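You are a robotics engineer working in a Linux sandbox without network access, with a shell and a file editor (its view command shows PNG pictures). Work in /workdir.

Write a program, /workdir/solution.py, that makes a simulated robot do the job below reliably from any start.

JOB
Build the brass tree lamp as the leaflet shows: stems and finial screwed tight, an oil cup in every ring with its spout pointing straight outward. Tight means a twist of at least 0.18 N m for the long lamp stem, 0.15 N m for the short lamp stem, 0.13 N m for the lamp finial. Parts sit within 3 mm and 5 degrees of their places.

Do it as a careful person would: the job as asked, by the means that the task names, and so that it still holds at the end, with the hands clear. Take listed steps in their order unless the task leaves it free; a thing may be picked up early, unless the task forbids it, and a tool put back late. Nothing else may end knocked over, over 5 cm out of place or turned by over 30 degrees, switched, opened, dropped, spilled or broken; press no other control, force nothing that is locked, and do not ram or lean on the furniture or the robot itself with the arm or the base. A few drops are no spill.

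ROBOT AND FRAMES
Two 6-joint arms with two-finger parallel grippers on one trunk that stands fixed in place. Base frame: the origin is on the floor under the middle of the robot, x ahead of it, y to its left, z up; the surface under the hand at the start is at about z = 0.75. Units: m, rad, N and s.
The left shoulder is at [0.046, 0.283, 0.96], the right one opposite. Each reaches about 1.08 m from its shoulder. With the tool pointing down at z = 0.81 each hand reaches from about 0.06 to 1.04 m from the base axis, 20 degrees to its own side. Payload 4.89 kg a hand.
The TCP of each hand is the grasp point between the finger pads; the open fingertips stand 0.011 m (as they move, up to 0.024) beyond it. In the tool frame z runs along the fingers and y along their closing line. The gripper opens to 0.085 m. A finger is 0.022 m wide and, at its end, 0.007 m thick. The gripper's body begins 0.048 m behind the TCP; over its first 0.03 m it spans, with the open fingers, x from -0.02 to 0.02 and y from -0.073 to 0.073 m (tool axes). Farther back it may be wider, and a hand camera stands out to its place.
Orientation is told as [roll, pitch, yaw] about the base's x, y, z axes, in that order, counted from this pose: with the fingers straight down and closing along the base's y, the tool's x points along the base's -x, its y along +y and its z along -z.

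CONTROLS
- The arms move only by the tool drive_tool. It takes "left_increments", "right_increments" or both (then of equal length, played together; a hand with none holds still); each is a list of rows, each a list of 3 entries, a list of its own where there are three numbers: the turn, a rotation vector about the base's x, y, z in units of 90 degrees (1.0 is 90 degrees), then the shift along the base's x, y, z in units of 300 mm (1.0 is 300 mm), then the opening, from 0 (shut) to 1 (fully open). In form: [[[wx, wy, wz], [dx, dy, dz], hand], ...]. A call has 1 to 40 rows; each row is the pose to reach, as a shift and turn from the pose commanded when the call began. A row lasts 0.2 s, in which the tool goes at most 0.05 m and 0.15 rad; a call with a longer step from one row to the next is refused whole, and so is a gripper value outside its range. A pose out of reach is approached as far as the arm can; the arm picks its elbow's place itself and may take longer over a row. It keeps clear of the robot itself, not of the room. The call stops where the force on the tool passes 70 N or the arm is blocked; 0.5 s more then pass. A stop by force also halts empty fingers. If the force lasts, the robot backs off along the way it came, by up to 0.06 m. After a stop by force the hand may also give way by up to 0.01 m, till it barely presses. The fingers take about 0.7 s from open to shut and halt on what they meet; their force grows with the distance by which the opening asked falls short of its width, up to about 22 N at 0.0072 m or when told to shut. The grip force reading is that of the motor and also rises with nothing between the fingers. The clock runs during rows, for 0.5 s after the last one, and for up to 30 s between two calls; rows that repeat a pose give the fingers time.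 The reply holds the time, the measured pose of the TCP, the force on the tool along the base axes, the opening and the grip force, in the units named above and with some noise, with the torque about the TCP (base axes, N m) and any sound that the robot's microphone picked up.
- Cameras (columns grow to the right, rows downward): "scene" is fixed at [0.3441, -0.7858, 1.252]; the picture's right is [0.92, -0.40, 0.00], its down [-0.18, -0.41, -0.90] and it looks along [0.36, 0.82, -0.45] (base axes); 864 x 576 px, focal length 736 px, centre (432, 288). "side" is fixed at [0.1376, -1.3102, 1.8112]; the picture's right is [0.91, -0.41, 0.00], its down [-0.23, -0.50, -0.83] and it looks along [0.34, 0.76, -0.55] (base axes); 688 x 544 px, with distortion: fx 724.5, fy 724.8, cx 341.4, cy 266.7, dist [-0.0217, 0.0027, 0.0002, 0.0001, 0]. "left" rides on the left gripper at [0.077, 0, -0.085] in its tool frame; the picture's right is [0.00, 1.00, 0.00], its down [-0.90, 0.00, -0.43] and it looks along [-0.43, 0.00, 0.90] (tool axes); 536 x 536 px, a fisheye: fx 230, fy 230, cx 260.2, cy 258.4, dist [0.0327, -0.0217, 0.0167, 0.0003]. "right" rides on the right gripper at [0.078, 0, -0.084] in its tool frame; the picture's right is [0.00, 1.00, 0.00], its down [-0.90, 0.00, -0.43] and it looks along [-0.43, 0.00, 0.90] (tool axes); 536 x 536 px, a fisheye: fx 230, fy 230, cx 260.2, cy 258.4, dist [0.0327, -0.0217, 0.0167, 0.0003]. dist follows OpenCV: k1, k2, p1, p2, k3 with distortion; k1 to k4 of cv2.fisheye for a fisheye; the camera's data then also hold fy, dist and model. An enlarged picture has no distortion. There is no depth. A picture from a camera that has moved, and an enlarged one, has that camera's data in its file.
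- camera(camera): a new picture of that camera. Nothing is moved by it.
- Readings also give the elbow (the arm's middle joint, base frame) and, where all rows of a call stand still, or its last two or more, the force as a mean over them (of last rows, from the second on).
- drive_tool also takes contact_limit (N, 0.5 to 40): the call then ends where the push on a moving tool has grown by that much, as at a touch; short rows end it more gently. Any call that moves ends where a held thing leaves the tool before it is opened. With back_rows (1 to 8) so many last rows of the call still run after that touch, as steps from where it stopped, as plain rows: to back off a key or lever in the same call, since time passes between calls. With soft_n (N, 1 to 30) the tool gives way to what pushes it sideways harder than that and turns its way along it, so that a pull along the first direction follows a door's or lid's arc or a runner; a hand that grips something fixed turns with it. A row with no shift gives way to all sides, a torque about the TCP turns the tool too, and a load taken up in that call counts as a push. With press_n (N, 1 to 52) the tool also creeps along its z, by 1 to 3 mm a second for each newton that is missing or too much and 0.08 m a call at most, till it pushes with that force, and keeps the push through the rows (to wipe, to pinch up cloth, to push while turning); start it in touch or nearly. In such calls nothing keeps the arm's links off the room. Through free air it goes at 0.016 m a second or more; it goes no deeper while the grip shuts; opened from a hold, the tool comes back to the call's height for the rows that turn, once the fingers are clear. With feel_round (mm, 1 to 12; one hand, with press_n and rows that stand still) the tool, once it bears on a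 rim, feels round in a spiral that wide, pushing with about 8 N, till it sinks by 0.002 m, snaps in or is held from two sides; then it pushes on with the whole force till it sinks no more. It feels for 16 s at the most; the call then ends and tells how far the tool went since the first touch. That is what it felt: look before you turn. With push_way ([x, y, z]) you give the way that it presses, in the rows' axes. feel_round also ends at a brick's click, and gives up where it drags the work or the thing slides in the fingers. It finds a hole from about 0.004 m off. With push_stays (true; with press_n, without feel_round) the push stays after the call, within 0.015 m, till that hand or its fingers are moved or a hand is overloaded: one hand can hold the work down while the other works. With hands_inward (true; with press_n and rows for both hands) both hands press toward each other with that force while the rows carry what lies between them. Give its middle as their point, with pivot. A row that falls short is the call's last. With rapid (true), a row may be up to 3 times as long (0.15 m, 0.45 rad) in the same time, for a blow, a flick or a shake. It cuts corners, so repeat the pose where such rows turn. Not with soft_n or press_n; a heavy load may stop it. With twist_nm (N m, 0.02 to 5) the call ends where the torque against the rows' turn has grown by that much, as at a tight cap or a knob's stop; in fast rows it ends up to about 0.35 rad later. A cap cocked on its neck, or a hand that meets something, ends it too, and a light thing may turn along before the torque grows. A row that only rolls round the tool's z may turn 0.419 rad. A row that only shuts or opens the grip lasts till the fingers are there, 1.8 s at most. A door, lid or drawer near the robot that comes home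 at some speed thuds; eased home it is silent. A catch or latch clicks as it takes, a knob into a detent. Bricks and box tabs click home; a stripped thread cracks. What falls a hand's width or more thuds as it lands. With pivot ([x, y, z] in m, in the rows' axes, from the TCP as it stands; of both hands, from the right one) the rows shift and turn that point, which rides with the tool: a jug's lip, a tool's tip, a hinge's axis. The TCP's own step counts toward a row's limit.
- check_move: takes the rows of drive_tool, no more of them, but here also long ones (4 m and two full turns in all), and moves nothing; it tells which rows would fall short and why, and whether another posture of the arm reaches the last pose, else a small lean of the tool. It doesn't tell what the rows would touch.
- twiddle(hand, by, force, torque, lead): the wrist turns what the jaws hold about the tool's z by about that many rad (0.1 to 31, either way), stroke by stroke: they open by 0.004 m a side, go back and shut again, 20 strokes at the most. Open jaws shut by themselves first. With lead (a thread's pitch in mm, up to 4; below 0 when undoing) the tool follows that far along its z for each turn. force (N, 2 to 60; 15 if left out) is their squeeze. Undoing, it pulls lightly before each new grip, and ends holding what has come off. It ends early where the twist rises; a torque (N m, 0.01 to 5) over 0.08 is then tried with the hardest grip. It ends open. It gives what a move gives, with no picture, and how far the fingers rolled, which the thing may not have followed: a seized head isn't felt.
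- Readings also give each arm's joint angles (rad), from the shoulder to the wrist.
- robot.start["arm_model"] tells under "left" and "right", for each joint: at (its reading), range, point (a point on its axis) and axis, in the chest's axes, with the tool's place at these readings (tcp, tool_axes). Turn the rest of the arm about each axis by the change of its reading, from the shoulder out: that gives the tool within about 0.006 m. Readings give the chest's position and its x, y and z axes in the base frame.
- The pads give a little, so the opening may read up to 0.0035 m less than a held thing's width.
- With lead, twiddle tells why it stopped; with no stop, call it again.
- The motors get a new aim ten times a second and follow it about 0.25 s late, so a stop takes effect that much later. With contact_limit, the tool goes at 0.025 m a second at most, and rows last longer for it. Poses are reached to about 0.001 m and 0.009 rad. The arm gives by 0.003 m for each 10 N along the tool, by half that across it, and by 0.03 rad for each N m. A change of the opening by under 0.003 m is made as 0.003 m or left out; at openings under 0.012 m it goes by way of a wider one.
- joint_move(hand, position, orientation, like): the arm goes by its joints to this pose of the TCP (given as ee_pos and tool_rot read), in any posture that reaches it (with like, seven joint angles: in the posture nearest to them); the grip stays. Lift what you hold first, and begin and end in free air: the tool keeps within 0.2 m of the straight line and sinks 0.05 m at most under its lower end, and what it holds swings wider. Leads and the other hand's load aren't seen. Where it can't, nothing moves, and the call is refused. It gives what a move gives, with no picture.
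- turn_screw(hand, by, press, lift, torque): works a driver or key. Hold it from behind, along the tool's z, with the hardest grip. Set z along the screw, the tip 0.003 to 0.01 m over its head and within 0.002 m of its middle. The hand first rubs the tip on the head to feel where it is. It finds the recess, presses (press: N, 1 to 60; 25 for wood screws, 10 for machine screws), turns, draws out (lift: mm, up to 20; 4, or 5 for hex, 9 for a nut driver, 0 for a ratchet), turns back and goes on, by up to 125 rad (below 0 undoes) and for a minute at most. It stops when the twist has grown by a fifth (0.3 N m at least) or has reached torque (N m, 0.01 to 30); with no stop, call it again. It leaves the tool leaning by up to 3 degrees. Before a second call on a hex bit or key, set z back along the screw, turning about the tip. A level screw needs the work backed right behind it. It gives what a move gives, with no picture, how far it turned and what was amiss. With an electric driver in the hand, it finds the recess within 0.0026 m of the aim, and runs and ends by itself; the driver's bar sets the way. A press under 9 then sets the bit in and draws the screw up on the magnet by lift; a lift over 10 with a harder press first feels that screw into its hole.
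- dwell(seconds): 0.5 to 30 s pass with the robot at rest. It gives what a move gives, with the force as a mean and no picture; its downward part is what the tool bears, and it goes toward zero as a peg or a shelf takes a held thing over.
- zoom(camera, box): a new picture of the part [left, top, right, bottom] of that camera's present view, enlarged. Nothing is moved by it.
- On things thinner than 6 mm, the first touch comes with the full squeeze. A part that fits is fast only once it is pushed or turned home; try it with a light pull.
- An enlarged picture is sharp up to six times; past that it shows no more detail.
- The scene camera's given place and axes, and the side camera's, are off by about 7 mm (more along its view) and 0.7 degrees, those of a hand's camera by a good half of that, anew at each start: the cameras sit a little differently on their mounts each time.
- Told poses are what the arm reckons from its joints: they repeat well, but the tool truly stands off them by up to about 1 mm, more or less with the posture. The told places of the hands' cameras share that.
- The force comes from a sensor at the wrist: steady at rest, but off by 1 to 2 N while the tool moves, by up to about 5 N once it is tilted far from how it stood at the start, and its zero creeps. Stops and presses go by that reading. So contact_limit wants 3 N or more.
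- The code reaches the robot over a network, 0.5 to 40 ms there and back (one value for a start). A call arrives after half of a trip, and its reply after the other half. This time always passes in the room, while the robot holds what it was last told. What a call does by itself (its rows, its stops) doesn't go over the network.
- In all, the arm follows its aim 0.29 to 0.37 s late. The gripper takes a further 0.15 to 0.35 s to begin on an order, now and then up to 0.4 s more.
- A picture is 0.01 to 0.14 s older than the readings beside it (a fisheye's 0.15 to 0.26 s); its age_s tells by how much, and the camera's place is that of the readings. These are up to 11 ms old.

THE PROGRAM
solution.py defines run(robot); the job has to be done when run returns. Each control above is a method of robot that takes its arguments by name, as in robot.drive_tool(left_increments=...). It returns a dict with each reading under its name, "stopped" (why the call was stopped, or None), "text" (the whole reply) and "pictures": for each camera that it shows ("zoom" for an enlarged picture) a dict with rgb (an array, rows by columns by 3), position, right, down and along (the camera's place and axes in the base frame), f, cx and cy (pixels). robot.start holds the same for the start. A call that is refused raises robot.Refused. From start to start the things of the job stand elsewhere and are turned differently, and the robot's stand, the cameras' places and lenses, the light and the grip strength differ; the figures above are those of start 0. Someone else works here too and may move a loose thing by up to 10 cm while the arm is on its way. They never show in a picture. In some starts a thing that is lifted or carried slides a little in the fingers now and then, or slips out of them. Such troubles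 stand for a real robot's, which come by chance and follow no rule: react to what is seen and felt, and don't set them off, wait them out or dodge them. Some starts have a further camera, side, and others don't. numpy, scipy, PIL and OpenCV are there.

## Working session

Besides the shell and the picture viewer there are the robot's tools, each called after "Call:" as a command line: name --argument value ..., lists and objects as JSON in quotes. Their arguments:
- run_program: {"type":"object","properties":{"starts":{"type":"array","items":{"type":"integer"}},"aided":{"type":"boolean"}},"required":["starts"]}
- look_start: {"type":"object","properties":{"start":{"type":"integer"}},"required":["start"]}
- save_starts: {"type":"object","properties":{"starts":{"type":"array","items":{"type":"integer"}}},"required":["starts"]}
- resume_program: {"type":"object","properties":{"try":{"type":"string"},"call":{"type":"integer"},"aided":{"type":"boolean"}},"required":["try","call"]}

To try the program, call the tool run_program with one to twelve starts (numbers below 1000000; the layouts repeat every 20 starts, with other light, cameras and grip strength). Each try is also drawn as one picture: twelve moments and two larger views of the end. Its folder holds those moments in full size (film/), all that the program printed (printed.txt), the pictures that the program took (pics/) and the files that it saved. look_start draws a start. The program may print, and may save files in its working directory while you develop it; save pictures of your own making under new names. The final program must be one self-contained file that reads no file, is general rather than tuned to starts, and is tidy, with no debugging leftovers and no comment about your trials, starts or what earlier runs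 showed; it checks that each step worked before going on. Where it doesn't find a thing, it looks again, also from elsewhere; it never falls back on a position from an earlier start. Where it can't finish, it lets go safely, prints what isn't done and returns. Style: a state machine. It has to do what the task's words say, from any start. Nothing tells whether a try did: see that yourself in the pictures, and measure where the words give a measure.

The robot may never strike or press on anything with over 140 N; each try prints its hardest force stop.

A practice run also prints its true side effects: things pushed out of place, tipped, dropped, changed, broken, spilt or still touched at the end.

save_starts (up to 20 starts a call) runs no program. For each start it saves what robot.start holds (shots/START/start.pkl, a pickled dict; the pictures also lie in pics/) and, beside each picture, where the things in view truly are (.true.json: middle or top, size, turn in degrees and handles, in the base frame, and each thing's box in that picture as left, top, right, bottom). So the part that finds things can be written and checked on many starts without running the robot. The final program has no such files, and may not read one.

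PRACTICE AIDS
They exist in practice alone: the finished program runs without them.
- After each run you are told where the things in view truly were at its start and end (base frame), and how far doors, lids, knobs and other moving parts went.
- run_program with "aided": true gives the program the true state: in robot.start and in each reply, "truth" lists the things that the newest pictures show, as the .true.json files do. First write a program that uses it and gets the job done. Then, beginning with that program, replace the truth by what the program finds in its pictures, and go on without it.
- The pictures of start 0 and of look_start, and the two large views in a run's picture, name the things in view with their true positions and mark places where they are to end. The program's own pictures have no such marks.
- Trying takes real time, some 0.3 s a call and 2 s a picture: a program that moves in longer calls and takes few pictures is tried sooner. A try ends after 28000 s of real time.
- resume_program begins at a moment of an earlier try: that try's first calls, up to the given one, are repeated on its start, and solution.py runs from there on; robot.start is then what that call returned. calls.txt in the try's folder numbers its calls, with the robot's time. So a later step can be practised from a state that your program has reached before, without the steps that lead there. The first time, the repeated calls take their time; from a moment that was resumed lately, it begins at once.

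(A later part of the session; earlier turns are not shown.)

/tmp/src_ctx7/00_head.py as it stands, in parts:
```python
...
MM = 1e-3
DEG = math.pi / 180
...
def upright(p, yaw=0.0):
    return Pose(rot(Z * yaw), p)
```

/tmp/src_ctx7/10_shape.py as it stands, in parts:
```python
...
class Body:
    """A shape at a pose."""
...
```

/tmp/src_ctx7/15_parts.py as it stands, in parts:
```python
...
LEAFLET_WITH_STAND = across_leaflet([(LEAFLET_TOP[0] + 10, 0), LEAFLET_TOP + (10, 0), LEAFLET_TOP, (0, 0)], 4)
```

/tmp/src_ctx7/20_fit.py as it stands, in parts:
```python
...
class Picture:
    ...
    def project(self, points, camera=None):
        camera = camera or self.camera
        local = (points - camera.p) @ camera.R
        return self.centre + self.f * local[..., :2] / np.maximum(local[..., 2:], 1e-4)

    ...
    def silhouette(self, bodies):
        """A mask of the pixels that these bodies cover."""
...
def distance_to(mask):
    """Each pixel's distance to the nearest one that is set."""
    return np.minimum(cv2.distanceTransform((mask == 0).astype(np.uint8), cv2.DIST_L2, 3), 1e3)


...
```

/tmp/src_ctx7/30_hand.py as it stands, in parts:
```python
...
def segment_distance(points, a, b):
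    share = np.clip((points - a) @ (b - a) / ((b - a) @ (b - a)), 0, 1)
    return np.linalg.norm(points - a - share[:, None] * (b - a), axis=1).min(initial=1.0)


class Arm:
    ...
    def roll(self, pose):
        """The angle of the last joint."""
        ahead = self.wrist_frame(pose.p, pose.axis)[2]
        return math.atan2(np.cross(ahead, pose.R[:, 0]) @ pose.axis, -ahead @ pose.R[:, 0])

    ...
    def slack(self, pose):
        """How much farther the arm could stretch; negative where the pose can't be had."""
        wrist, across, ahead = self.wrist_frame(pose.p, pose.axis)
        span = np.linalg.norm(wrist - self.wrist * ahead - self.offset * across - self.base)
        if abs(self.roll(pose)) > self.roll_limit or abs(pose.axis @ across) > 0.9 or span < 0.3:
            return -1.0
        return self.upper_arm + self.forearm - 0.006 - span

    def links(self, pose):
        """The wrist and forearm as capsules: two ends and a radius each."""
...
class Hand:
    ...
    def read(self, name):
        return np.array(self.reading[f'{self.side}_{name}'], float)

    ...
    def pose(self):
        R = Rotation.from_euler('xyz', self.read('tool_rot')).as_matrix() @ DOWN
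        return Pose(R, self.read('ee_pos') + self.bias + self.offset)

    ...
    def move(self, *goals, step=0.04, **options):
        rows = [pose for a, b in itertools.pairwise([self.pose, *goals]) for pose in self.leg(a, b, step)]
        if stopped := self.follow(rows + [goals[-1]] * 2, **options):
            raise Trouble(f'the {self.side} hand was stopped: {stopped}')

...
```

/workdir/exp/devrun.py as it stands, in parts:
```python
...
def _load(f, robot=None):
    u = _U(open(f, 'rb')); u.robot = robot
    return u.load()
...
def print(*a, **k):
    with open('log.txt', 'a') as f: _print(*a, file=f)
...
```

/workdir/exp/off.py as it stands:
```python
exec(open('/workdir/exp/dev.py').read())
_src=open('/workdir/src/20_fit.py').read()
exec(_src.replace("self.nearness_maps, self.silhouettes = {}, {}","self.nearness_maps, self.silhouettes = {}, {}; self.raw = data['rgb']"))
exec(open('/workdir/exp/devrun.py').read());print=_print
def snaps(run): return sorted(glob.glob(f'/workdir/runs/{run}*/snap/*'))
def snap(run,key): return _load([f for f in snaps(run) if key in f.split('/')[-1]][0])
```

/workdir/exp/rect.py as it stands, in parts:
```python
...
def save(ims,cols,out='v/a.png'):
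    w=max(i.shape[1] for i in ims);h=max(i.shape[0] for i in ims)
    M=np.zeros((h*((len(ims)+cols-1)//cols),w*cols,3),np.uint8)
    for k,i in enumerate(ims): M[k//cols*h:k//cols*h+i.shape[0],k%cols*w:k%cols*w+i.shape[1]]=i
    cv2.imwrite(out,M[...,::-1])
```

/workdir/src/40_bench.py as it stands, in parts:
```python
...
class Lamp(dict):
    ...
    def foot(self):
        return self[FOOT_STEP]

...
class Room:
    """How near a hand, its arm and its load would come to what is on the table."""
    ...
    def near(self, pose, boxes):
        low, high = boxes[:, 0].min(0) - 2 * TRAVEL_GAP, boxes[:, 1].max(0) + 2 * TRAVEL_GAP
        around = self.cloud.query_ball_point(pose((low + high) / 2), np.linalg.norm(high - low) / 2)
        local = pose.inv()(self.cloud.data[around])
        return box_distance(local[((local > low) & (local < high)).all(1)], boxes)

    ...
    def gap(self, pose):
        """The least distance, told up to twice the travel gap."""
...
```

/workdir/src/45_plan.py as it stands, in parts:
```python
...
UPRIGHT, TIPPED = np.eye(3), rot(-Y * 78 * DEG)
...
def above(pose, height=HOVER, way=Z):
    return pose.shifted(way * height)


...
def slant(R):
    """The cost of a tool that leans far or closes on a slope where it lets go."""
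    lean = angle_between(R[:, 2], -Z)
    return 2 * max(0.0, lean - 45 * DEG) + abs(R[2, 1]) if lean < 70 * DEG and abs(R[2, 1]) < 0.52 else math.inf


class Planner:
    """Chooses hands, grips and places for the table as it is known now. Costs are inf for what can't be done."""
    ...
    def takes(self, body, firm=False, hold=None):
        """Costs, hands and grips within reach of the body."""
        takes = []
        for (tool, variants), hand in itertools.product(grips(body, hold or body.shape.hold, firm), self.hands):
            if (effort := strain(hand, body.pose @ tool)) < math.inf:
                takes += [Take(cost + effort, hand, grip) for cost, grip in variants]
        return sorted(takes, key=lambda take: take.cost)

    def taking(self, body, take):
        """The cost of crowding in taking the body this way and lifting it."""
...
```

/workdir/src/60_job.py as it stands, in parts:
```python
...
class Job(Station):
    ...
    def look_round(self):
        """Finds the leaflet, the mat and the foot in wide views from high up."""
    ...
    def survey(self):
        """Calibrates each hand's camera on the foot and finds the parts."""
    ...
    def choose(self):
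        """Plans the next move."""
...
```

```bash
cd /workdir && awk '/approach . lamp finial/{f=1} f' runs/037_start5133/log.txt | cut -c1-200 | head -60; grep -E "stopped in" runs/037_start5133/log.txt | tail -5 | cut -c1-200;  grep -E "approach . lamp fin" runs/037_start5133/log.txt | cut -c1-200 | awk '{$1=$2=$3=""; print}' | uniq -c
```

```text
[377 t=1240 cpu=177] approach l lamp finial [0.875 0.073 0.772] -> [0.678 0.224 0.759] tilt 92->0 lean 28 w 26
    close: shift [-0.57  0.83  0.  ] turn 0.2 agr 0.68 like 0.91
[379 t=1253 cpu=179] grasp
    #380 l 18 rows {'contact_limit': 4.0} -> stopped in row 7 (left hand): touch F[-0.3 -0.4 -0.7] T[-0.02  0.04  0.03] op 40.0
      felt True off goal [ 1.46 -0.25 42.71]
grasp: the fingers touched something on their way to the lamp finial
[380 t=1255 cpu=179] recover
[380 t=1255 cpu=179] choose
[380 t=1255 cpu=181] approach l lamp finial [0.875 0.074 0.772] -> [0.678 0.224 0.759] tilt 92->0 lean 28 w 26
    close: shift [ 0.03 -0.05  0.  ] turn -0.0 agr 0.68 like 0.91
[382 t=1259 cpu=181] grasp
    #383 l 18 rows {'contact_limit': 4.0} -> stopped in row 7 (left hand): touch F[-0.9 -1.2  0.1] T[ 0.16 -0.07  0.06] op 40.0
      felt True off goal [ 0.94 -0.08 43.29]
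grasp: the fingers touched something on their way to the lamp finial
[383 t=1261 cpu=181] recover
[383 t=1261 cpu=181] choose
[383 t=1261 cpu=183] approach l lamp finial [0.875 0.074 0.772] -> [0.678 0.224 0.759] tilt 92->0 lean 28 w 26
    close: shift [0.17 0.01 0.  ] turn 0.0 agr 0.67 like 0.91
[385 t=1265 cpu=184] grasp
    #386 l 18 rows {'contact_limit': 4.0} -> stopped in row 8 (left hand): touch F[-0.3 -0.4 -0.7] T[0.02 0.01 0.04] op 40.0
      felt True off goal [ 0.32 -0.04 41.33]
grasp: the fingers touched something on their way to the lamp finial
[386 t=1268 cpu=184] recover
[386 t=1268 cpu=184] choose
[386 t=1268 cpu=186] approach l lamp finial [0.875 0.074 0.772] -> [0.678 0.224 0.759] tilt 92->0 lean 28 w 26
    close: shift [0.11 0.17 0.  ] turn -0.0 agr 0.71 like 0.91
[388 t=1272 cpu=186] grasp
    #389 l 18 rows {'contact_limit': 4.0} -> stopped in row 7 (left hand): touch F[-0.8 -1.1 -0.6] T[ 0.08 -0.01  0.03] op 40.0
      felt True off goal [ 0.34  0.82 42.06]
grasp: the fingers touched something on their way to the lamp finial
[389 t=1274 cpu=186] recover
[389 t=1274 cpu=186] choose
[389 t=1274 cpu=188] approach l lamp finial [0.875 0.074 0.772] -> [0.678 0.224 0.759] tilt 92->0 lean 28 w 26
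    close: shift [-0.01 -0.18  0.  ] turn 0.0 agr 0.70 like 0.92
[391 t=1278 cpu=189] grasp
    #392 l 18 rows {'contact_limit': 4.0} -> stopped in row 8 (left hand): touch F[-0.9 -0.8  0.4] T[ 0.14 -0.08  0.05] op 40.0
      felt True off goal [ 0.75  0.15 39.84]
grasp: the fingers touched something on their way to the lamp finial
[392 t=1280 cpu=189] recover
[392 t=1280 cpu=189] choose
[392 t=1280 cpu=191] approach l lamp finial [0.875 0.074 0.772] -> [0.678 0.224 0.759] tilt 92->0 lean 28 w 26
    close: shift [-0.44 -0.28  0.  ] turn -0.0 agr 0.68 like 0.92
[394 t=1284 cpu=191] grasp
    #395 l 18 rows {'contact_limit': 4.0} -> stopped in row 8 (left hand): touch F[ 0.3 -0.5 -1.4] T[-0.04  0.09 -0.02] op 40.0
      felt True off goal [-0.33 -0.68 39.71]
grasp: the fingers touched something on their way to the lamp finial
[395 t=1286 cpu=191] recover
[395 t=1286 cpu=191] choose
[395 t=1286 cpu=193] approach l lamp finial [0.875 0.074 0.772] -> [0.678 0.224 0.759] tilt 92->0 lean 28 w 26
    close: shift [0.29 0.24 0.  ] turn 0.0 agr 0.66 like 0.92
[397 t=1290 cpu=194] grasp
    #398 l 18 rows {'contact_limit': 4.0} -> stopped in row 7 (left hand): touch F[ 0.2 -0.9 -0.6] T[ 0.05  0.06 -0.03] op 40.0
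      felt True off goal [ 0.84  0.16 40.63]
grasp: the fingers touched something on their way to the lamp finial
[398 t=1292 cpu=194] recover
[398 t=1292 cpu=194] choose
[398 t=1292 cpu=196] approach l lamp finial [0.875 0.074 0.772] -> [0.678 0.224 0.759] tilt 92->0 lean 28 w 26
    close: shift [0.39 0.1  0.  ] turn -0.0 agr 0.67 like 0.92
[400 t=1296 cpu=196] grasp
    #401 l 18 rows {'contact_limit': 4.0} -> stopped in row 7 (left hand): touch F[-0.6 -0.4  0. ] T[ 0.06 -0.07  0.04] op 40.0
    #485 l 18 rows {'contact_limit': 4.0} -> stopped in row 11 (left hand): touch F[-0.8 -0.9  0.7] T[ 0.13 -0.12  0.03] op 40.0
    #488 l 18 rows {'contact_limit': 4.0} -> stopped in row 11 (left hand): touch F[-0.2 -0.6 -0.9] T[0.03 0.06 0.03] op 40.0
    #491 l 18 rows {'contact_limit': 4.0} -> stopped in row 11 (left hand): touch F[-0.2 -0.6 -0.6] T[ 0.04 -0.03 -0.01] op 40.0
    #494 l 18 rows {'contact_limit': 4.0} -> stopped in row 12 (left hand): touch F[-1.8 -0.8  0.4] T[ 0.14 -0.24  0.13] op 40.0
    #497 l 18 rows {'contact_limit': 4.0} -> stopped in row 12 (left hand): touch F[-0.5 -0.4 -0.1] T[0.02 0.02 0.04] op 40.0
      1    approach l lamp finial [0.875 0.073 0.772] -> [0.678 0.224 0.759] tilt 92->0 lean 28 w 26
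     20    approach l lamp finial [0.875 0.074 0.772] -> [0.678 0.224 0.759] tilt 92->0 lean 28 w 26
      1    approach l lamp finial [0.876 0.074 0.772] -> [0.678 0.224 0.759] tilt 92->0 lean 28 w 26
     18    approach l lamp finial [0.875 0.074 0.772] -> [0.678 0.224 0.759] tilt 92->0 lean 28 w 26
```

```bash
cd /workdir && grep -E "stopped in.*op 40.0|off goal.* [34][0-9]\.[0-9]+\]" runs/037_start5133/log.txt | sed 's/.*stopped in row/row/; s/(left hand): touch//; s/felt True off goal//' | paste - - | cut -c1-150 | tail -42; cat > exp/r5.py <<'E'
exec(open('/workdir/exp/off.py').read())
for key in ('0379_grasp', '0391_grasp', '0496_grasp'):
    job, name, n = snap('037_start5133', key)
    hand, body, grip = job.move[:3]
    tool = body.pose @ grip.tool
    print(key, 'body', body.pose.p, body.pose.axis, 'tool', tool.p, tool.axis, tool.R[:,1], 'way', grip.way, 'roll', hand.arm.roll(tool), 'slack', hand.arm.slack(tool), 'failed', len(job.bench.failed_poses))
    print('  joints', hand.reading['left_joint angles'], 'elbow', hand.reading['left_elbow'], 'force', hand.read('contact_force'))
    room = Room(job.bench, hand.arm, grip.opening, without=body)
    for h in (55, 45, 40, 30, 20, 10, 0):
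        p = above(tool, h * MM, grip.way)
        print('   ', h, 'gap %.4f boxes %.4f' % (room.gap(p), room.near(p, room.boxes)), [(round(segment_distance(room.coarse, a, b) - r, 3)) for a, b, r in hand.arm.links(p)])
print(job.bench.leaflet.pose.p, job.bench.leaflet.pose.yaw/DEG, job.bench.lamp.foot.pose.p)
P = Planner(job.bench, job.hands)
for t in P.takes(body):
    c = P.taking(body, t)
    if c < math.inf: print(t.hand.side, round(t.cost, 2), round(c, 2), 'slant', round(slant(UPRIGHT @ t.grip.tool.R), 2), (body.pose @ t.grip.tool).axis, t.grip.way, round(t.grip.opening / MM))
E
python3 exp/r5.py | head -90
```

```text
row 7  F[-0.3 -0.4 -0.7] T[-0.02  0.04  0.03] op 40.0	       [ 1.46 -0.25 42.71]
row 7  F[-0.9 -1.2  0.1] T[ 0.16 -0.07  0.06] op 40.0	       [ 0.94 -0.08 43.29]
row 8  F[-0.3 -0.4 -0.7] T[0.02 0.01 0.04] op 40.0	       [ 0.32 -0.04 41.33]
row 7  F[-0.8 -1.1 -0.6] T[ 0.08 -0.01  0.03] op 40.0	       [ 0.34  0.82 42.06]
row 8  F[-0.9 -0.8  0.4] T[ 0.14 -0.08  0.05] op 40.0	       [ 0.75  0.15 39.84]
row 8  F[ 0.3 -0.5 -1.4] T[-0.04  0.09 -0.02] op 40.0	       [-0.33 -0.68 39.71]
row 7  F[ 0.2 -0.9 -0.6] T[ 0.05  0.06 -0.03] op 40.0	       [ 0.84  0.16 40.63]
row 7  F[-0.6 -0.4  0. ] T[ 0.06 -0.07  0.04] op 40.0	       [ 0.86 -0.27 41.54]
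row 8  F[ 0.3  0.  -0.3] T[0.01 0.06 0.  ] op 40.0	       [ 0.61  0.37 37.89]
row 8  F[ 0.1 -0.5 -0.4] T[ 0.02  0.08 -0.01] op 40.0	row 8  F[-0.2 -0.1 -1. ] T[-0.05  0.05  0.04] op 40.0
       [ 0.36  0.15 38.48]	row 8  F[ 0.  -0.7 -0.6] T[ 0.03  0.04 -0.01] op 40.0
       [ 0.93 -0.11 38.92]	row 8  F[-0.4 -0.7 -0.7] T[0.02 0.   0.02] op 40.0
       [ 0.69 -0.5  38.87]	row 8  F[ 0.1 -0.5  0.1] T[0.07 0.03 0.  ] op 40.0
row 8  F[-0.2 -1.  -0.2] T[ 0.1  -0.01  0.  ] op 40.0	       [ 0.41 -0.33 37.25]
row 8  F[-0.4 -0.8  0.1] T[0.1  0.02 0.02] op 40.0	       [ 0.81 -0.36 39.04]
row 9  F[-1.1 -0.5 -0.4] T[ 0.03 -0.09  0.06] op 40.0	row 8  F[-0.5 -0.4 -0.1] T[ 0.03 -0.03  0.03] op 40.0
       [ 0.82 -0.23 35.56]	row 8  F[ 0.6 -1.3 -0.1] T[ 0.15  0.1  -0.06] op 40.0
       [ 0.72 -0.08 36.58]	row 9  F[-1.3 -0.5 -0.4] T[ 0.04 -0.1   0.1 ] op 40.0
       [ 0.6   0.14 34.39]	row 9  F[-1.  -1.3 -0.6] T[ 0.13 -0.06  0.03] op 40.0
       [ 0.51 -0.11 33.65]	row 10  F[ 0.2 -0.1 -0.4] T[-0.03  0.05  0.  ] op 40.0
       [ 0.43 -0.55 32.08]	row 9  F[-0.8 -0.2 -0.8] T[-0.04 -0.02  0.07] op 40.0
row 8  F[-0.3 -0.3 -0.5] T[0.01 0.   0.02] op 40.0	       [ 1.   -0.32 35.37]
row 10  F[-1.  -1.1 -0.3] T[ 0.1  -0.05  0.04] op 40.0	       [ 0.09  0.29 30.68]
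row 9  F[-0.6 -0.6 -0.4] T[ 0.04 -0.05  0.04] op 40.0	       [ 0.43 -0.33 32.53]
row 10  F[-0.5 -0.8  0.3] T[ 0.13 -0.09  0.04] op 40.0	row 11  F[-0.2 -1.1 -0.9] T[0.08 0.02 0.01] op 40.0
row 10  F[ 0.1 -0.7 -0.4] T[ 0.06  0.04 -0.02] op 40.0	       [ 0.44 -0.04 30.11]
row 10  F[ 0.  -1.4  0. ] T[ 0.15  0.04 -0.02] op 40.0	       [ 0.12 -0.36 30.19]
row 11  F[-1.6 -0.8 -0.1] T[ 0.09 -0.16  0.09] op 40.0	row 10  F[-0.1 -0.6 -0.4] T[0.05 0.01 0.01] op 40.0
row 11  F[ 0.3 -0.9 -0.6] T[ 0.07  0.08 -0.02] op 40.0	row 11  F[ 0.1 -0.6 -0.7] T[ 0.03  0.05 -0.01] op 40.0
row 10  F[-0.4 -1.  -0.8] T[0.07 0.   0.01] op 40.0	row 11  F[-0.8 -0.9  0.7] T[ 0.13 -0.12  0.03] op 40.0
row 11  F[-0.2 -0.6 -0.9] T[0.03 0.06 0.03] op 40.0	row 11  F[-0.2 -0.6 -0.6] T[ 0.04 -0.03 -0.01] op 40.0
row 12  F[-1.8 -0.8  0.4] T[ 0.14 -0.24  0.13] op 40.0	row 12  F[-0.5 -0.4 -0.1] T[0.02 0.02 0.04] op 40.0
0379_grasp body [0.847 0.052 0.773] [ 0.786  0.618 -0.031] tool [0.875 0.081 0.794] [-0.175 -0.442 -0.88 ] [ 0.603 -0.755  0.259] way [0. 0. 1.] roll -2.4453344705215647 slack 0.030063498839646985 failed 0
  joints [0.112, 1.168, 0.0, 0.531, 1.553, 1.094, -2.452] elbow [0.448, 0.369, 1.127] force [-0.1 -0.7 -0.4]
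    55 gap 0.0300 boxes 0.0440 [np.float64(0.083), np.float64(0.119), np.float64(0.117), np.float64(0.221)]
    45 gap 0.0300 boxes 0.0445 [np.float64(0.081), np.float64(0.112), np.float64(0.11), np.float64(0.216)]
    40 gap 0.0300 boxes 0.0440 [np.float64(0.08), np.float64(0.108), np.float64(0.106), np.float64(0.214)]
    30 gap 0.0300 boxes 0.0448 [np.float64(0.079), np.float64(0.101), np.float64(0.099), np.float64(0.21)]
    20 gap 0.0235 boxes 0.0308 [np.float64(0.079), np.float64(0.094), np.float64(0.092), np.float64(0.206)]
    10 gap 0.0135 boxes 0.0214 [np.float64(0.079), np.float64(0.088), np.float64(0.086), np.float64(0.203)]
    0 gap 0.0035 boxes 0.0122 [np.float64(0.081), np.float64(0.082), np.float64(0.08), np.float64(0.2)]
0391_grasp body [0.847 0.052 0.773] [ 0.786  0.617 -0.031] tool [0.875 0.081 0.794] [-0.175 -0.441 -0.88 ] [ 0.603 -0.755  0.259] way [0. 0. 1.] roll -2.445419627314541 slack 0.029747534261635122 failed 4
  joints [0.112, 1.166, 0.0, 0.536, 1.557, 1.087, -2.449] elbow [0.4472, 0.3699, 1.1271] force [ 0.2 -0.4 -1.4]
    55 gap 0.0300 boxes 0.0443 [np.float64(0.083), np.float64(0.119), np.float64(0.117), np.float64(0.221)]
    45 gap 0.0300 boxes 0.0447 [np.float64(0.081), np.float64(0.112), np.float64(0.11), np.float64(0.216)]
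    40 gap 0.0300 boxes 0.0443 [np.float64(0.08), np.float64(0.108), np.float64(0.106), np.float64(0.214)]
    30 gap 0.0300 boxes 0.0450 [np.float64(0.079), np.float64(0.101), np.float64(0.099), np.float64(0.21)]
    20 gap 0.0235 boxes 0.0308 [np.float64(0.079), np.float64(0.094), np.float64(0.092), np.float64(0.207)]
    10 gap 0.0135 boxes 0.0213 [np.float64(0.079), np.float64(0.088), np.float64(0.086), np.float64(0.203)]
    0 gap 0.0035 boxes 0.0121 [np.float64(0.081), np.float64(0.082), np.float64(0.08), np.float64(0.2)]
0496_grasp body [0.847 0.052 0.773] [ 0.786  0.617 -0.031] tool [0.875 0.081 0.794] [-0.175 -0.441 -0.88 ] [ 0.603 -0.755  0.259] way [0. 0. 1.] roll -2.44571714531984 slack 0.029765715152566874 failed 39
  joints [0.112, 1.161, 0.0, 0.546, 1.562, 1.094, -2.449] elbow [0.447, 0.369, 1.129] force [-0.4 -0.2 -0.8]
    55 gap 0.0300 boxes 0.0442 [np.float64(0.083), np.float64(0.119), np.float64(0.117), np.float64(0.221)]
    45 gap 0.0300 boxes 0.0446 [np.float64(0.081), np.float64(0.111), np.float64(0.11), np.float64(0.216)]
    40 gap 0.0300 boxes 0.0441 [np.float64(0.08), np.float64(0.108), np.float64(0.106), np.float64(0.214)]
    30 gap 0.0300 boxes 0.0449 [np.float64(0.079), np.float64(0.101), np.float64(0.099), np.float64(0.21)]
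    20 gap 0.0235 boxes 0.0308 [np.float64(0.079), np.float64(0.094), np.float64(0.092), np.float64(0.206)]
    10 gap 0.0135 boxes 0.0214 [np.float64(0.079), np.float64(0.088), np.float64(0.086), np.float64(0.203)]
    0 gap 0.0035 boxes 0.0122 [np.float64(0.081), np.float64(0.082), np.float64(0.08), np.float64(0.2)]
[1.141 0.302 0.759] -19.894851889501165 [0.721 0.034 0.759]
left 0.8 0.0 slant inf [-0.072 -0.374 -0.924] [0. 0. 1.] 40
left 0.85 0.0 slant 0.79 [-0.175 -0.441 -0.88 ] [0. 0. 1.] 40
left 0.9 0.0 slant inf [ 0.136 -0.222 -0.965] [0. 0. 1.] 40
left 0.92 0.0 slant inf [ 0.032 -0.301 -0.953] [0. 0. 1.] 40
left 0.95 39.0 slant inf [-0.072 -0.374 -0.924] [0. 0. 1.] 40
left 1.02 39.0 slant 0.79 [-0.175 -0.441 -0.88 ] [0. 0. 1.] 40
left 1.2 0.0 slant inf [-0.072 -0.374 -0.924] [0. 0. 1.] 33
left 1.25 0.0 slant 0.79 [-0.175 -0.441 -0.88 ] [0. 0. 1.] 33
left 1.3 0.0 slant inf [ 0.136 -0.222 -0.965] [0. 0. 1.] 33
left 1.32 0.0 slant inf [ 0.032 -0.301 -0.953] [0. 0. 1.] 33
left 1.35 39.0 slant inf [-0.072 -0.374 -0.924] [0. 0. 1.] 33
left 1.35 0.0 slant 0.79 [-0.175 -0.441 -0.88 ] [0.175 0.441 0.88 ] 40
left 1.42 39.0 slant 0.79 [-0.175 -0.441 -0.88 ] [0. 0. 1.] 33
left 1.52 39.0 slant 0.79 [-0.175 -0.441 -0.88 ] [0.175 0.441 0.88 ] 40
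left 1.75 0.0 slant 0.79 [-0.175 -0.441 -0.88 ] [0.175 0.441 0.88 ] 33
left 1.92 39.0 slant 0.79 [-0.175 -0.441 -0.88 ] [0.175 0.441 0.88 ] 33
```

View /workdir/runs/037_start5133/film.png

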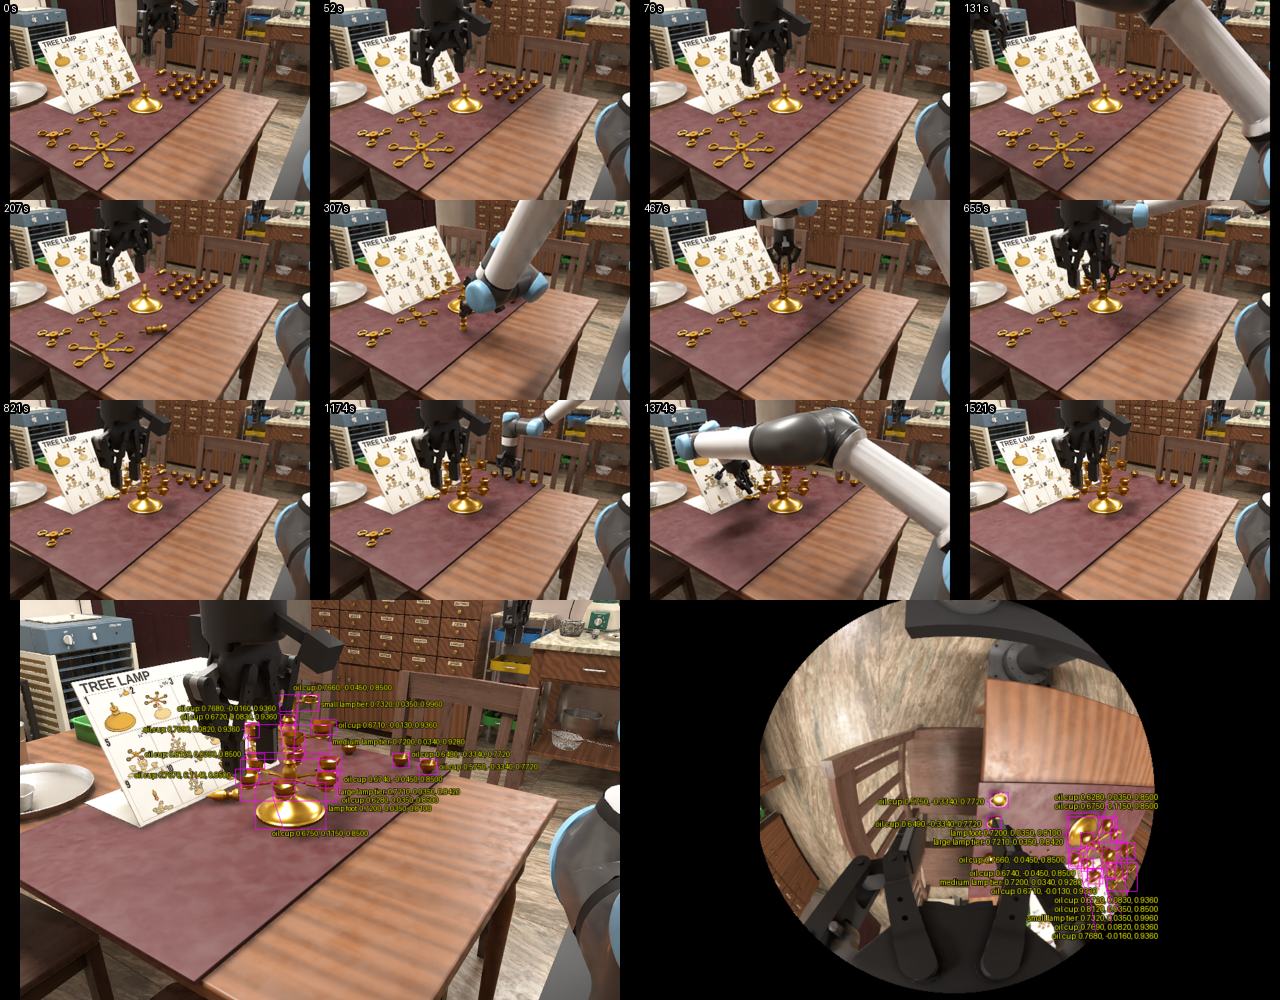

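```bash
cd /workdir && ls runs/037_start5133/film runs/037_start5133/pics | head -30; python3 - <<'E'
from PIL import Image
import glob
f=sorted(glob.glob('runs/037_start5133/film/*'))
ims=[Image.open(f[k]).convert('RGB') for k in (9,10,11)]
print(ims[0].size)
w,h=ims[0].size
ims=[i.crop((0,0,int(w*.62),int(h*.75))) for i in ims]
ims.append(Image.blend(ims[0],ims[2],.5))
w,h=ims[0].size
o=Image.new('RGB',(2*w,2*h))
for k,i in enumerate(ims): o.paste(i,(k%2*w,k//2*h))
o.save('v/f.png')
E
```

```text
runs/037_start5133/film:
00_0s.png
01_52s.png
02_76s.png
03_131s.png
04_207s.png
05_307s.png
06_467s.png
07_655s.png
08_821s.png
09_1174s.png
10_1374s.png
11_1521s.png

runs/037_start5133/pics:
000_left.json
000_left.png
000_right.json
000_right.png
000_scene.json
000_scene.png
000_side.json
000_side.png
004_zoom.json
004_zoom.png
008_zoom.json
008_zoom.png
011_zoom.json
011_zoom.png
013_zoom.json
(640, 400)
```

View /workdir/v/f.png

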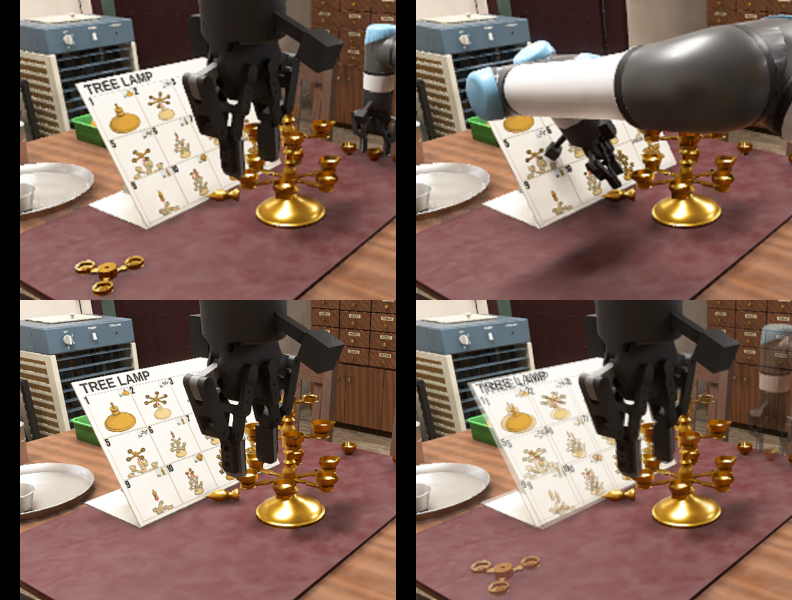

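```bash
cd /workdir && head -12 runs/037_start5133/log.txt | cut -c1-200; cat > exp/r6.py <<'E'
exec(open('/workdir/exp/off.py').read())
for d in sorted(glob.glob('/workdir/runs/0[23]*')):
    fs = sorted(glob.glob(d + '/snap/*survey.pkl')); cs = sorted(glob.glob(d + '/snap/*choose.pkl'))
    if fs and cs:
        try:
            a = _load(fs[0])[0].bench; b = _load(cs[0])[0].bench
        except Exception as e: print(d, 'old'); continue
        print(d[14:], int(d.split('start')[1]) % 20, a.leaflet.pose.p, round(a.leaflet.pose.yaw / DEG, 1), b.leaflet.pose.p, round(b.leaflet.pose.yaw / DEG, 1), b.mat.ravel())
E
python3 exp/r6.py | sort -k2,2n | cut -c1-170
```

```text
[0 t=0 cpu=1] look_round
[6 t=15 cpu=3] survey
[57 t=135 cpu=38] choose
[57 t=135 cpu=61] approach r long lamp stem [0.863 0.01  0.773] -> [0.548 0.146 0.773] tilt 90->90 lean 47 w 28
    close: shift [-0.01  0.42  0.  ] turn -0.2 agr 0.88 like 0.88
[60 t=176 cpu=61] grasp
      felt False off goal [0.06 0.08 0.44]
[62 t=182 cpu=61] lift
[63 t=185 cpu=61] carry
[64 t=192 cpu=62] aim
    held: shift [-0.48  0.   -0.07] turn [ 0.  -0.4  0.2] agr 0.67->0.71 like 0.92
[65 t=192 cpu=63] lower
024_start0 0 [0.903 0.043 0.75 ] -0.1 [0.9   0.043 0.76 ] 0.0 [ 0.538 -0.384  1.094  0.484]
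037_start5000 0 [0.903 0.044 0.75 ] 0.4 [0.899 0.044 0.759] 0.4 [ 0.536 -0.384  1.092  0.484]
030_start3141 1 [0.908 0.038 0.75 ] 0.6 [0.901 0.043 0.759] -0.0 [ 0.538 -0.384  1.094  0.484]
037_start5021 1 [0.906 0.049 0.75 ] 0.5 [0.899 0.044 0.758] 0.3 [ 0.538 -0.384  1.094  0.484]
024_start2 2 [0.962 0.092 0.75 ] 0.1 [0.951 0.097 0.759] 0.3 [ 0.588 -0.332  1.144  0.536]
037_start5042 2 [0.955 0.097 0.75 ] 0.3 [0.948 0.095 0.759] 0.0 [ 0.584 -0.334  1.14   0.534]
027_start3 3 [ 0.958 -0.006  0.75 ] 0.1 [ 0.951 -0.008  0.759] -0.0 [ 0.588 -0.434  1.144  0.434]
036_start4063 3 [ 0.954 -0.009  0.75 ] 0.2 [ 0.951 -0.009  0.759] 0.1 [ 0.588 -0.436  1.144  0.434]
036_start4084 4 [ 0.951 -0.059  0.75 ] -0.1 [ 0.95  -0.055  0.759] 0.0 [ 0.586 -0.484  1.142  0.384]
036_start4105 5 [0.912 0.045 0.75 ] -0.2 [0.901 0.043 0.759] -0.2 [ 0.538 -0.384  1.094  0.486]
023_start6 6 [0.911 0.049 0.75 ] 0.3 [0.9   0.046 0.761] 0.2 [ 0.536 -0.384  1.094  0.484]
028_start2226 6 [0.914 0.048 0.75 ] -0.3 [0.906 0.047 0.76 ] 0.7 [ 0.538 -0.384  1.094  0.486]
037_start5066 6 [0.905 0.048 0.75 ] 0.5 [0.897 0.045 0.759] 0.1 [ 0.536 -0.384  1.092  0.486]
021_start7 7 [0.914 0.    0.75 ] -0.6 [ 0.911 -0.     0.759] 0.4 [ 0.536 -0.434  1.092  0.436]
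036_start4127 7 [ 0.905 -0.009  0.75 ] 0.4 [ 0.899 -0.007  0.759] -0.3 [ 0.536 -0.434  1.092  0.434]
024_start8 8 [ 0.955 -0.002  0.75 ] -0.2 [ 0.951 -0.006  0.759] -0.0 [ 0.588 -0.434  1.144  0.434]
037_start5088 8 [ 0.966 -0.014  0.75 ] 0.3 [ 0.964 -0.011  0.76 ] -0.0 [ 0.588 -0.434  1.144  0.434]
021_start9 9 [0.957 0.144 0.75 ] 0.7 [0.949 0.145 0.759] 0.5 [ 0.586 -0.282  1.142  0.584]
036_start4149 9 [0.962 0.143 0.75 ] -0.5 [0.953 0.143 0.759] -0.2 [ 0.588 -0.284  1.144  0.584]
030_start3010 10 [1.009 0.049 0.75 ] -0.7 [1.002 0.047 0.758] -0.0 [ 0.636 -0.384  1.194  0.486]
036_start4010 10 [1.009 0.047 0.75 ] -0.7 [1.002 0.046 0.759] -0.1 [ 0.636 -0.384  1.194  0.484]
021_start11 11 [0.906 0.044 0.75 ] 0.1 [0.899 0.044 0.76 ] 0.1 [ 0.538 -0.384  1.094  0.484]
030_start3031 11 [0.908 0.043 0.75 ] -0.3 [0.901 0.042 0.759] -0.0 [ 0.538 -0.384  1.094  0.484]
037_start5111 11 [0.905 0.044 0.75 ] 0.2 [0.901 0.045 0.759] 0.3 [ 0.538 -0.384  1.094  0.486]
021_start12 12 [0.902 0.035 0.75 ] -0.6 [0.898 0.043 0.76 ] 0.0 [ 0.536 -0.384  1.092  0.486]
030_start3052 12 [0.901 0.041 0.75 ] 0.6 [0.899 0.044 0.759] 0.2 [ 0.536 -0.386  1.092  0.484]
036_start4032 12 [0.907 0.044 0.75 ] 0.1 [0.899 0.042 0.759] 0.0 [ 0.536 -0.384  1.094  0.484]
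024_start13 13 [0.908 0.043 0.75 ] -0.1 [0.899 0.044 0.759] 0.3 [ 0.536 -0.384  1.094  0.484]
028_start2073 13 [0.912 0.04  0.75 ] 0.1 [0.902 0.043 0.76 ] -0.0 [ 0.538 -0.384  1.094  0.486]
030_start3073 13 [0.911 0.047 0.75 ] -0.0 [0.901 0.044 0.758] 0.4 [ 0.538 -0.386  1.094  0.484]
037_start5133 13 [1.143 0.301 0.75 ] -19.3 [1.141 0.302 0.759] -19.9 [ 0.538 -0.386  1.092  0.484]
023_start14 14 [ 0.903 -0.007  0.75 ] 0.2 [ 0.898 -0.006  0.758] -0.0 [ 0.536 -0.434  1.092  0.434]
028_start2094 14 [ 0.903 -0.008  0.75 ] 0.2 [ 0.899 -0.006  0.759] -0.1 [ 0.538 -0.434  1.092  0.436]
028_start2214 14 [ 0.905 -0.017  0.75 ] 0.8 [ 0.896 -0.006  0.759] 0.0 [ 0.536 -0.434  1.092  0.434]
037_start5154 14 [ 0.908 -0.008  0.75 ] -0.4 [ 0.901 -0.005  0.76 ] 0.0 [ 0.538 -0.432  1.094  0.436]
023_start15 15 [0.908 0.048 0.75 ] 0.1 [0.899 0.045 0.759] 0.3 [ 0.536 -0.384  1.092  0.486]
030_start3095 15 [0.908 0.043 0.75 ] -0.3 [0.899 0.046 0.759] -0.1 [ 0.538 -0.382  1.094  0.486]
023_start16 16 [0.851 0.092 0.75 ] -0.0 [0.849 0.094 0.759] 0.7 [ 0.486 -0.334  1.042  0.534]
028_start2136 16 [0.856 0.095 0.75 ] 0.1 [0.849 0.095 0.759] 0.7 [ 0.486 -0.334  1.044  0.536]
023_start17 17 [ 0.86  -0.011  0.75 ] 0.3 [ 0.852 -0.011  0.758] 0.0 [ 0.488 -0.436  1.044  0.432]
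028_start2157 17 [ 0.855 -0.012  0.75 ] 0.1 [ 0.849 -0.007  0.759] -0.7 [ 0.486 -0.436  1.042  0.434]
030_start3118 18 [ 0.953 -0.001  0.75 ] 0.1 [ 0.949 -0.004  0.759] 0.1 [ 0.586 -0.432  1.142  0.436]
036_start4058 18 [ 0.96  -0.001  0.75 ] 0.3 [ 0.952 -0.002  0.759] 0.3 [ 0.588 -0.432  1.144  0.436]
023_start19 19 [0.86  0.095 0.75 ] -0.3 [0.851 0.096 0.759] -0.1 [ 0.486 -0.334  1.042  0.534]
030_start3139 19 [0.855 0.094 0.75 ] -0.1 [0.847 0.094 0.759] 0.3 [ 0.486 -0.334  1.042  0.534]
```

```bash
cd /workdir && cat > exp/r7.py <<'E'
exec(open('/workdir/exp/off.py').read())
rows=[]
for run in sys.argv[1:]:
    pics = snap(run, 'look_round.pics'); row=[]
    for P in pics:
        im = np.clip(P.raw,0,255).astype(np.uint8); m = im.copy(); m[P.paper] = (0,0,255)
        row += [cv2.resize(x,(400,340),interpolation=cv2.INTER_AREA) for x in (im,m)]
        print(P.size, P.white_)
    rows.append(np.hstack(row))
cv2.imwrite('/workdir/v/l.png', np.vstack(rows)[...,::-1])
E
python3 exp/r7.py 037_start5133 030_start3073 037_start5088
```

```text
[536 536] [255. 255. 244.]
[536 536] [255. 255. 255.]
[536 536] [255. 255. 255.]
[536 536] [255. 255. 255.]
[536 536] [255. 255. 255.]
[536 536] [247. 242. 245.]
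```

View /workdir/v/l.png

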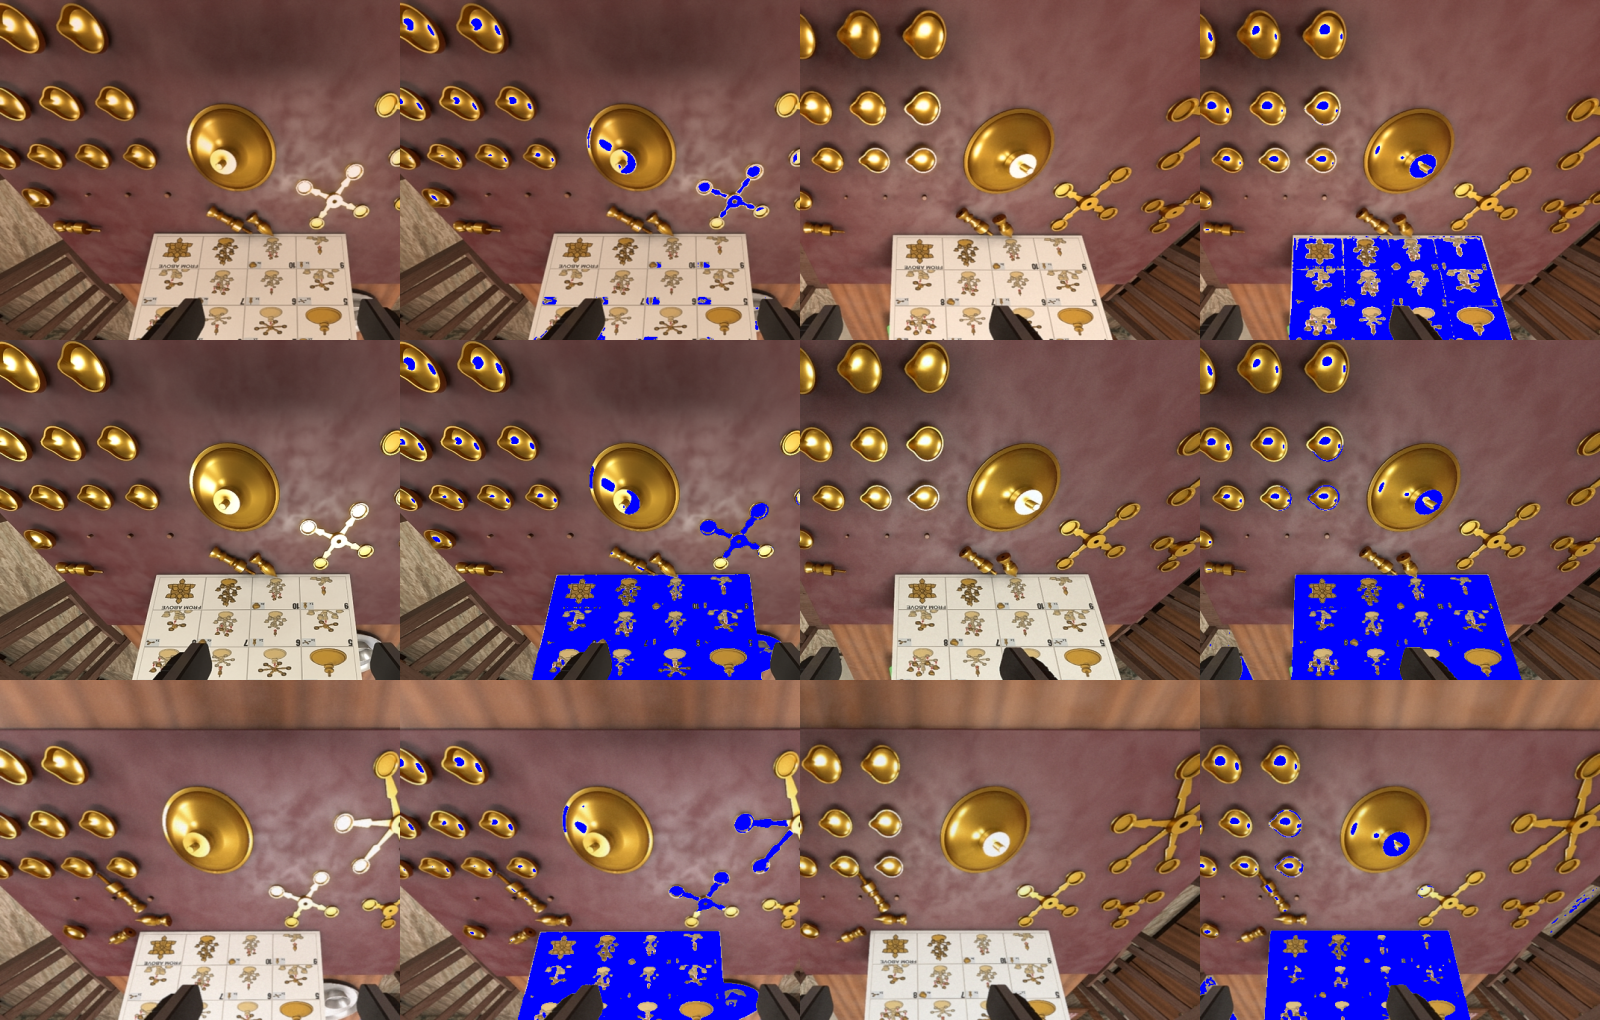

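```bash
cd /workdir && cat > exp/r8.py <<'E'
exec(open('/workdir/exp/off.py').read())
R=[]
for d in sorted(glob.glob('/workdir/runs/0[23]*')):
    fs = sorted(glob.glob(d + '/snap/*look_round.pics')); cs = sorted(glob.glob(d + '/snap/*choose.pkl'))
    if not (fs and cs): continue
    b = _load(cs[0])[0].bench; (x0, y0), (x1, y1) = b.mat
    leaf = Body(LEAFLET_WITH_STAND, upright((x0 + 0.363, (y0 + y1) / 2 - 0.006, 0.759)))
    for side, P in zip('lr', _load(fs[0])):
        rgb = cv2.GaussianBlur((P.raw * (255 / P.white_)).astype(np.float32), (0, 0), 0.9)
        r, g, bl = cv2.split(rgb); y = (g - bl) / (r + 10); pale = g / (r + 10); y25 = np.percentile(y[::4, ::4], 25)
        y = y - np.clip(y25 - 0.02, -0.05, 0.03)
        things = distance_to(P.silhouette([leaf, *b.lamp.values(), *b.loose, *P.blockers])) < 8
        def region(xa, xb, ya, yb, z):
            m = np.zeros(r.shape, np.uint8); cv2.fillConvexPoly(m, P.project(np.array([(xa, ya, z), (xb, ya, z), (xb, yb, z), (xa, yb, z)])).astype(np.int32), 1); return (m > 0) & ~things
        mat = region(max(x0 + .01, 0.55), x1 - .01, y0 + .01, y1 - .01, .759); wood = region(x0 - .1, x0 - .015, y0 + .05, y1 - .05, .75)
        paper = cv2.erode(P.silhouette([leaf]), np.ones((15, 15))) > P.silhouette(P.blockers)
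        paper &= bl > np.percentile(bl[paper], 50)
        br = cv2.erode(P.silhouette([*b.lamp.values()]), np.ones((9, 9))) > 0
        R.append((d[14:] + side, y25, np.median(y[mat]), np.percentile(y[mat], 98), np.median(pale[mat]), np.percentile(pale[mat], 98), np.percentile(r[mat], 2), P.mat[mat].mean(), P.mat[wood].mean() if wood.sum() > 300 else np.nan, np.median(y[wood]) if wood.sum() > 300 else np.nan,
                  np.median(y[paper]), np.median(pale[paper]), np.median(bl[paper]), np.median(bl[mat]), np.percentile(y[br], 10), np.median(y[br]), P.brass[mat].mean()))
names = 'y25 mat_y mat_y98 mat_pale pale98 red2 matpass woodpass wood_y paper_y paper_pale paper_b mat_b brass_y10 brass_y matbrass'.split()
A = np.array([r[1:] for r in R])
for k, n in enumerate(names): print('%10s' % n, np.nanpercentile(A[:, k], [0, 3, 25, 50, 75, 97, 100]), 'sd %.3f' % np.nanstd(A[:, k]), R[np.nanargmin(A[:, k])][0], R[np.nanargmax(A[:, k])][0])
E
python3 exp/r8.py
```

```text
       y25 [-0.027 -0.014  0.01   0.02   0.027  0.034  0.041] sd 0.014 030_start3010r 037_start5133r
     mat_y [0.016 0.017 0.019 0.02  0.02  0.021 0.022] sd 0.001 036_start4010r 021_start11l
   mat_y98 [0.028 0.031 0.036 0.04  0.045 0.117 0.244] sd 0.032 036_start4149l 037_start5111r
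  mat_pale [0.583 0.599 0.631 0.64  0.651 0.687 0.708] sd 0.022 037_start5133l 037_start5042l
    pale98 [0.692 0.704 0.742 0.755 0.77  0.811 0.827] sd 0.024 023_start16r 037_start5042l
      red2 [ 56.398  63.585  73.761  80.07   94.867 113.776 120.684] sd 14.809 037_start5111r 036_start4149r
   matpass [0.963 0.974 0.992 0.998 0.999 1.    1.   ] sd 0.007 037_start5111r 030_start3141l
  woodpass [0. 0. 0. 0. 0. 0. 0.] sd 0.000 021_start9l 021_start9l
    wood_y [0.156 0.158 0.164 0.169 0.171 0.186 0.188] sd 0.008 036_start4063l 030_start3010r
   paper_y [-0.002  0.017  0.051  0.063  0.07   0.077  0.078] sd 0.016 036_start4149r 037_start5000l
paper_pale [0.842 0.867 0.913 0.924 0.942 0.967 0.98 ] sd 0.026 028_start2226l 030_start3010r
   paper_b [178.753 184.675 199.942 210.867 222.865 253.512 254.557] sd 18.321 028_start2136l 021_start11l
     mat_b [ 64.696  67.402  73.138  78.471  89.42  106.29  109.017] sd 11.198 037_start5133l 037_start5042l
 brass_y10 [0.07  0.1   0.246 0.341 0.384 0.407 0.42 ] sd 0.094 024_start13l 037_start5154l
   brass_y [0.408 0.426 0.447 0.457 0.466 0.49  0.507] sd 0.016 028_start2226l 030_start3010r
  matbrass [0.    0.    0.    0.    0.001 0.014 0.021] sd 0.004 024_start13r 037_start5111r
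```

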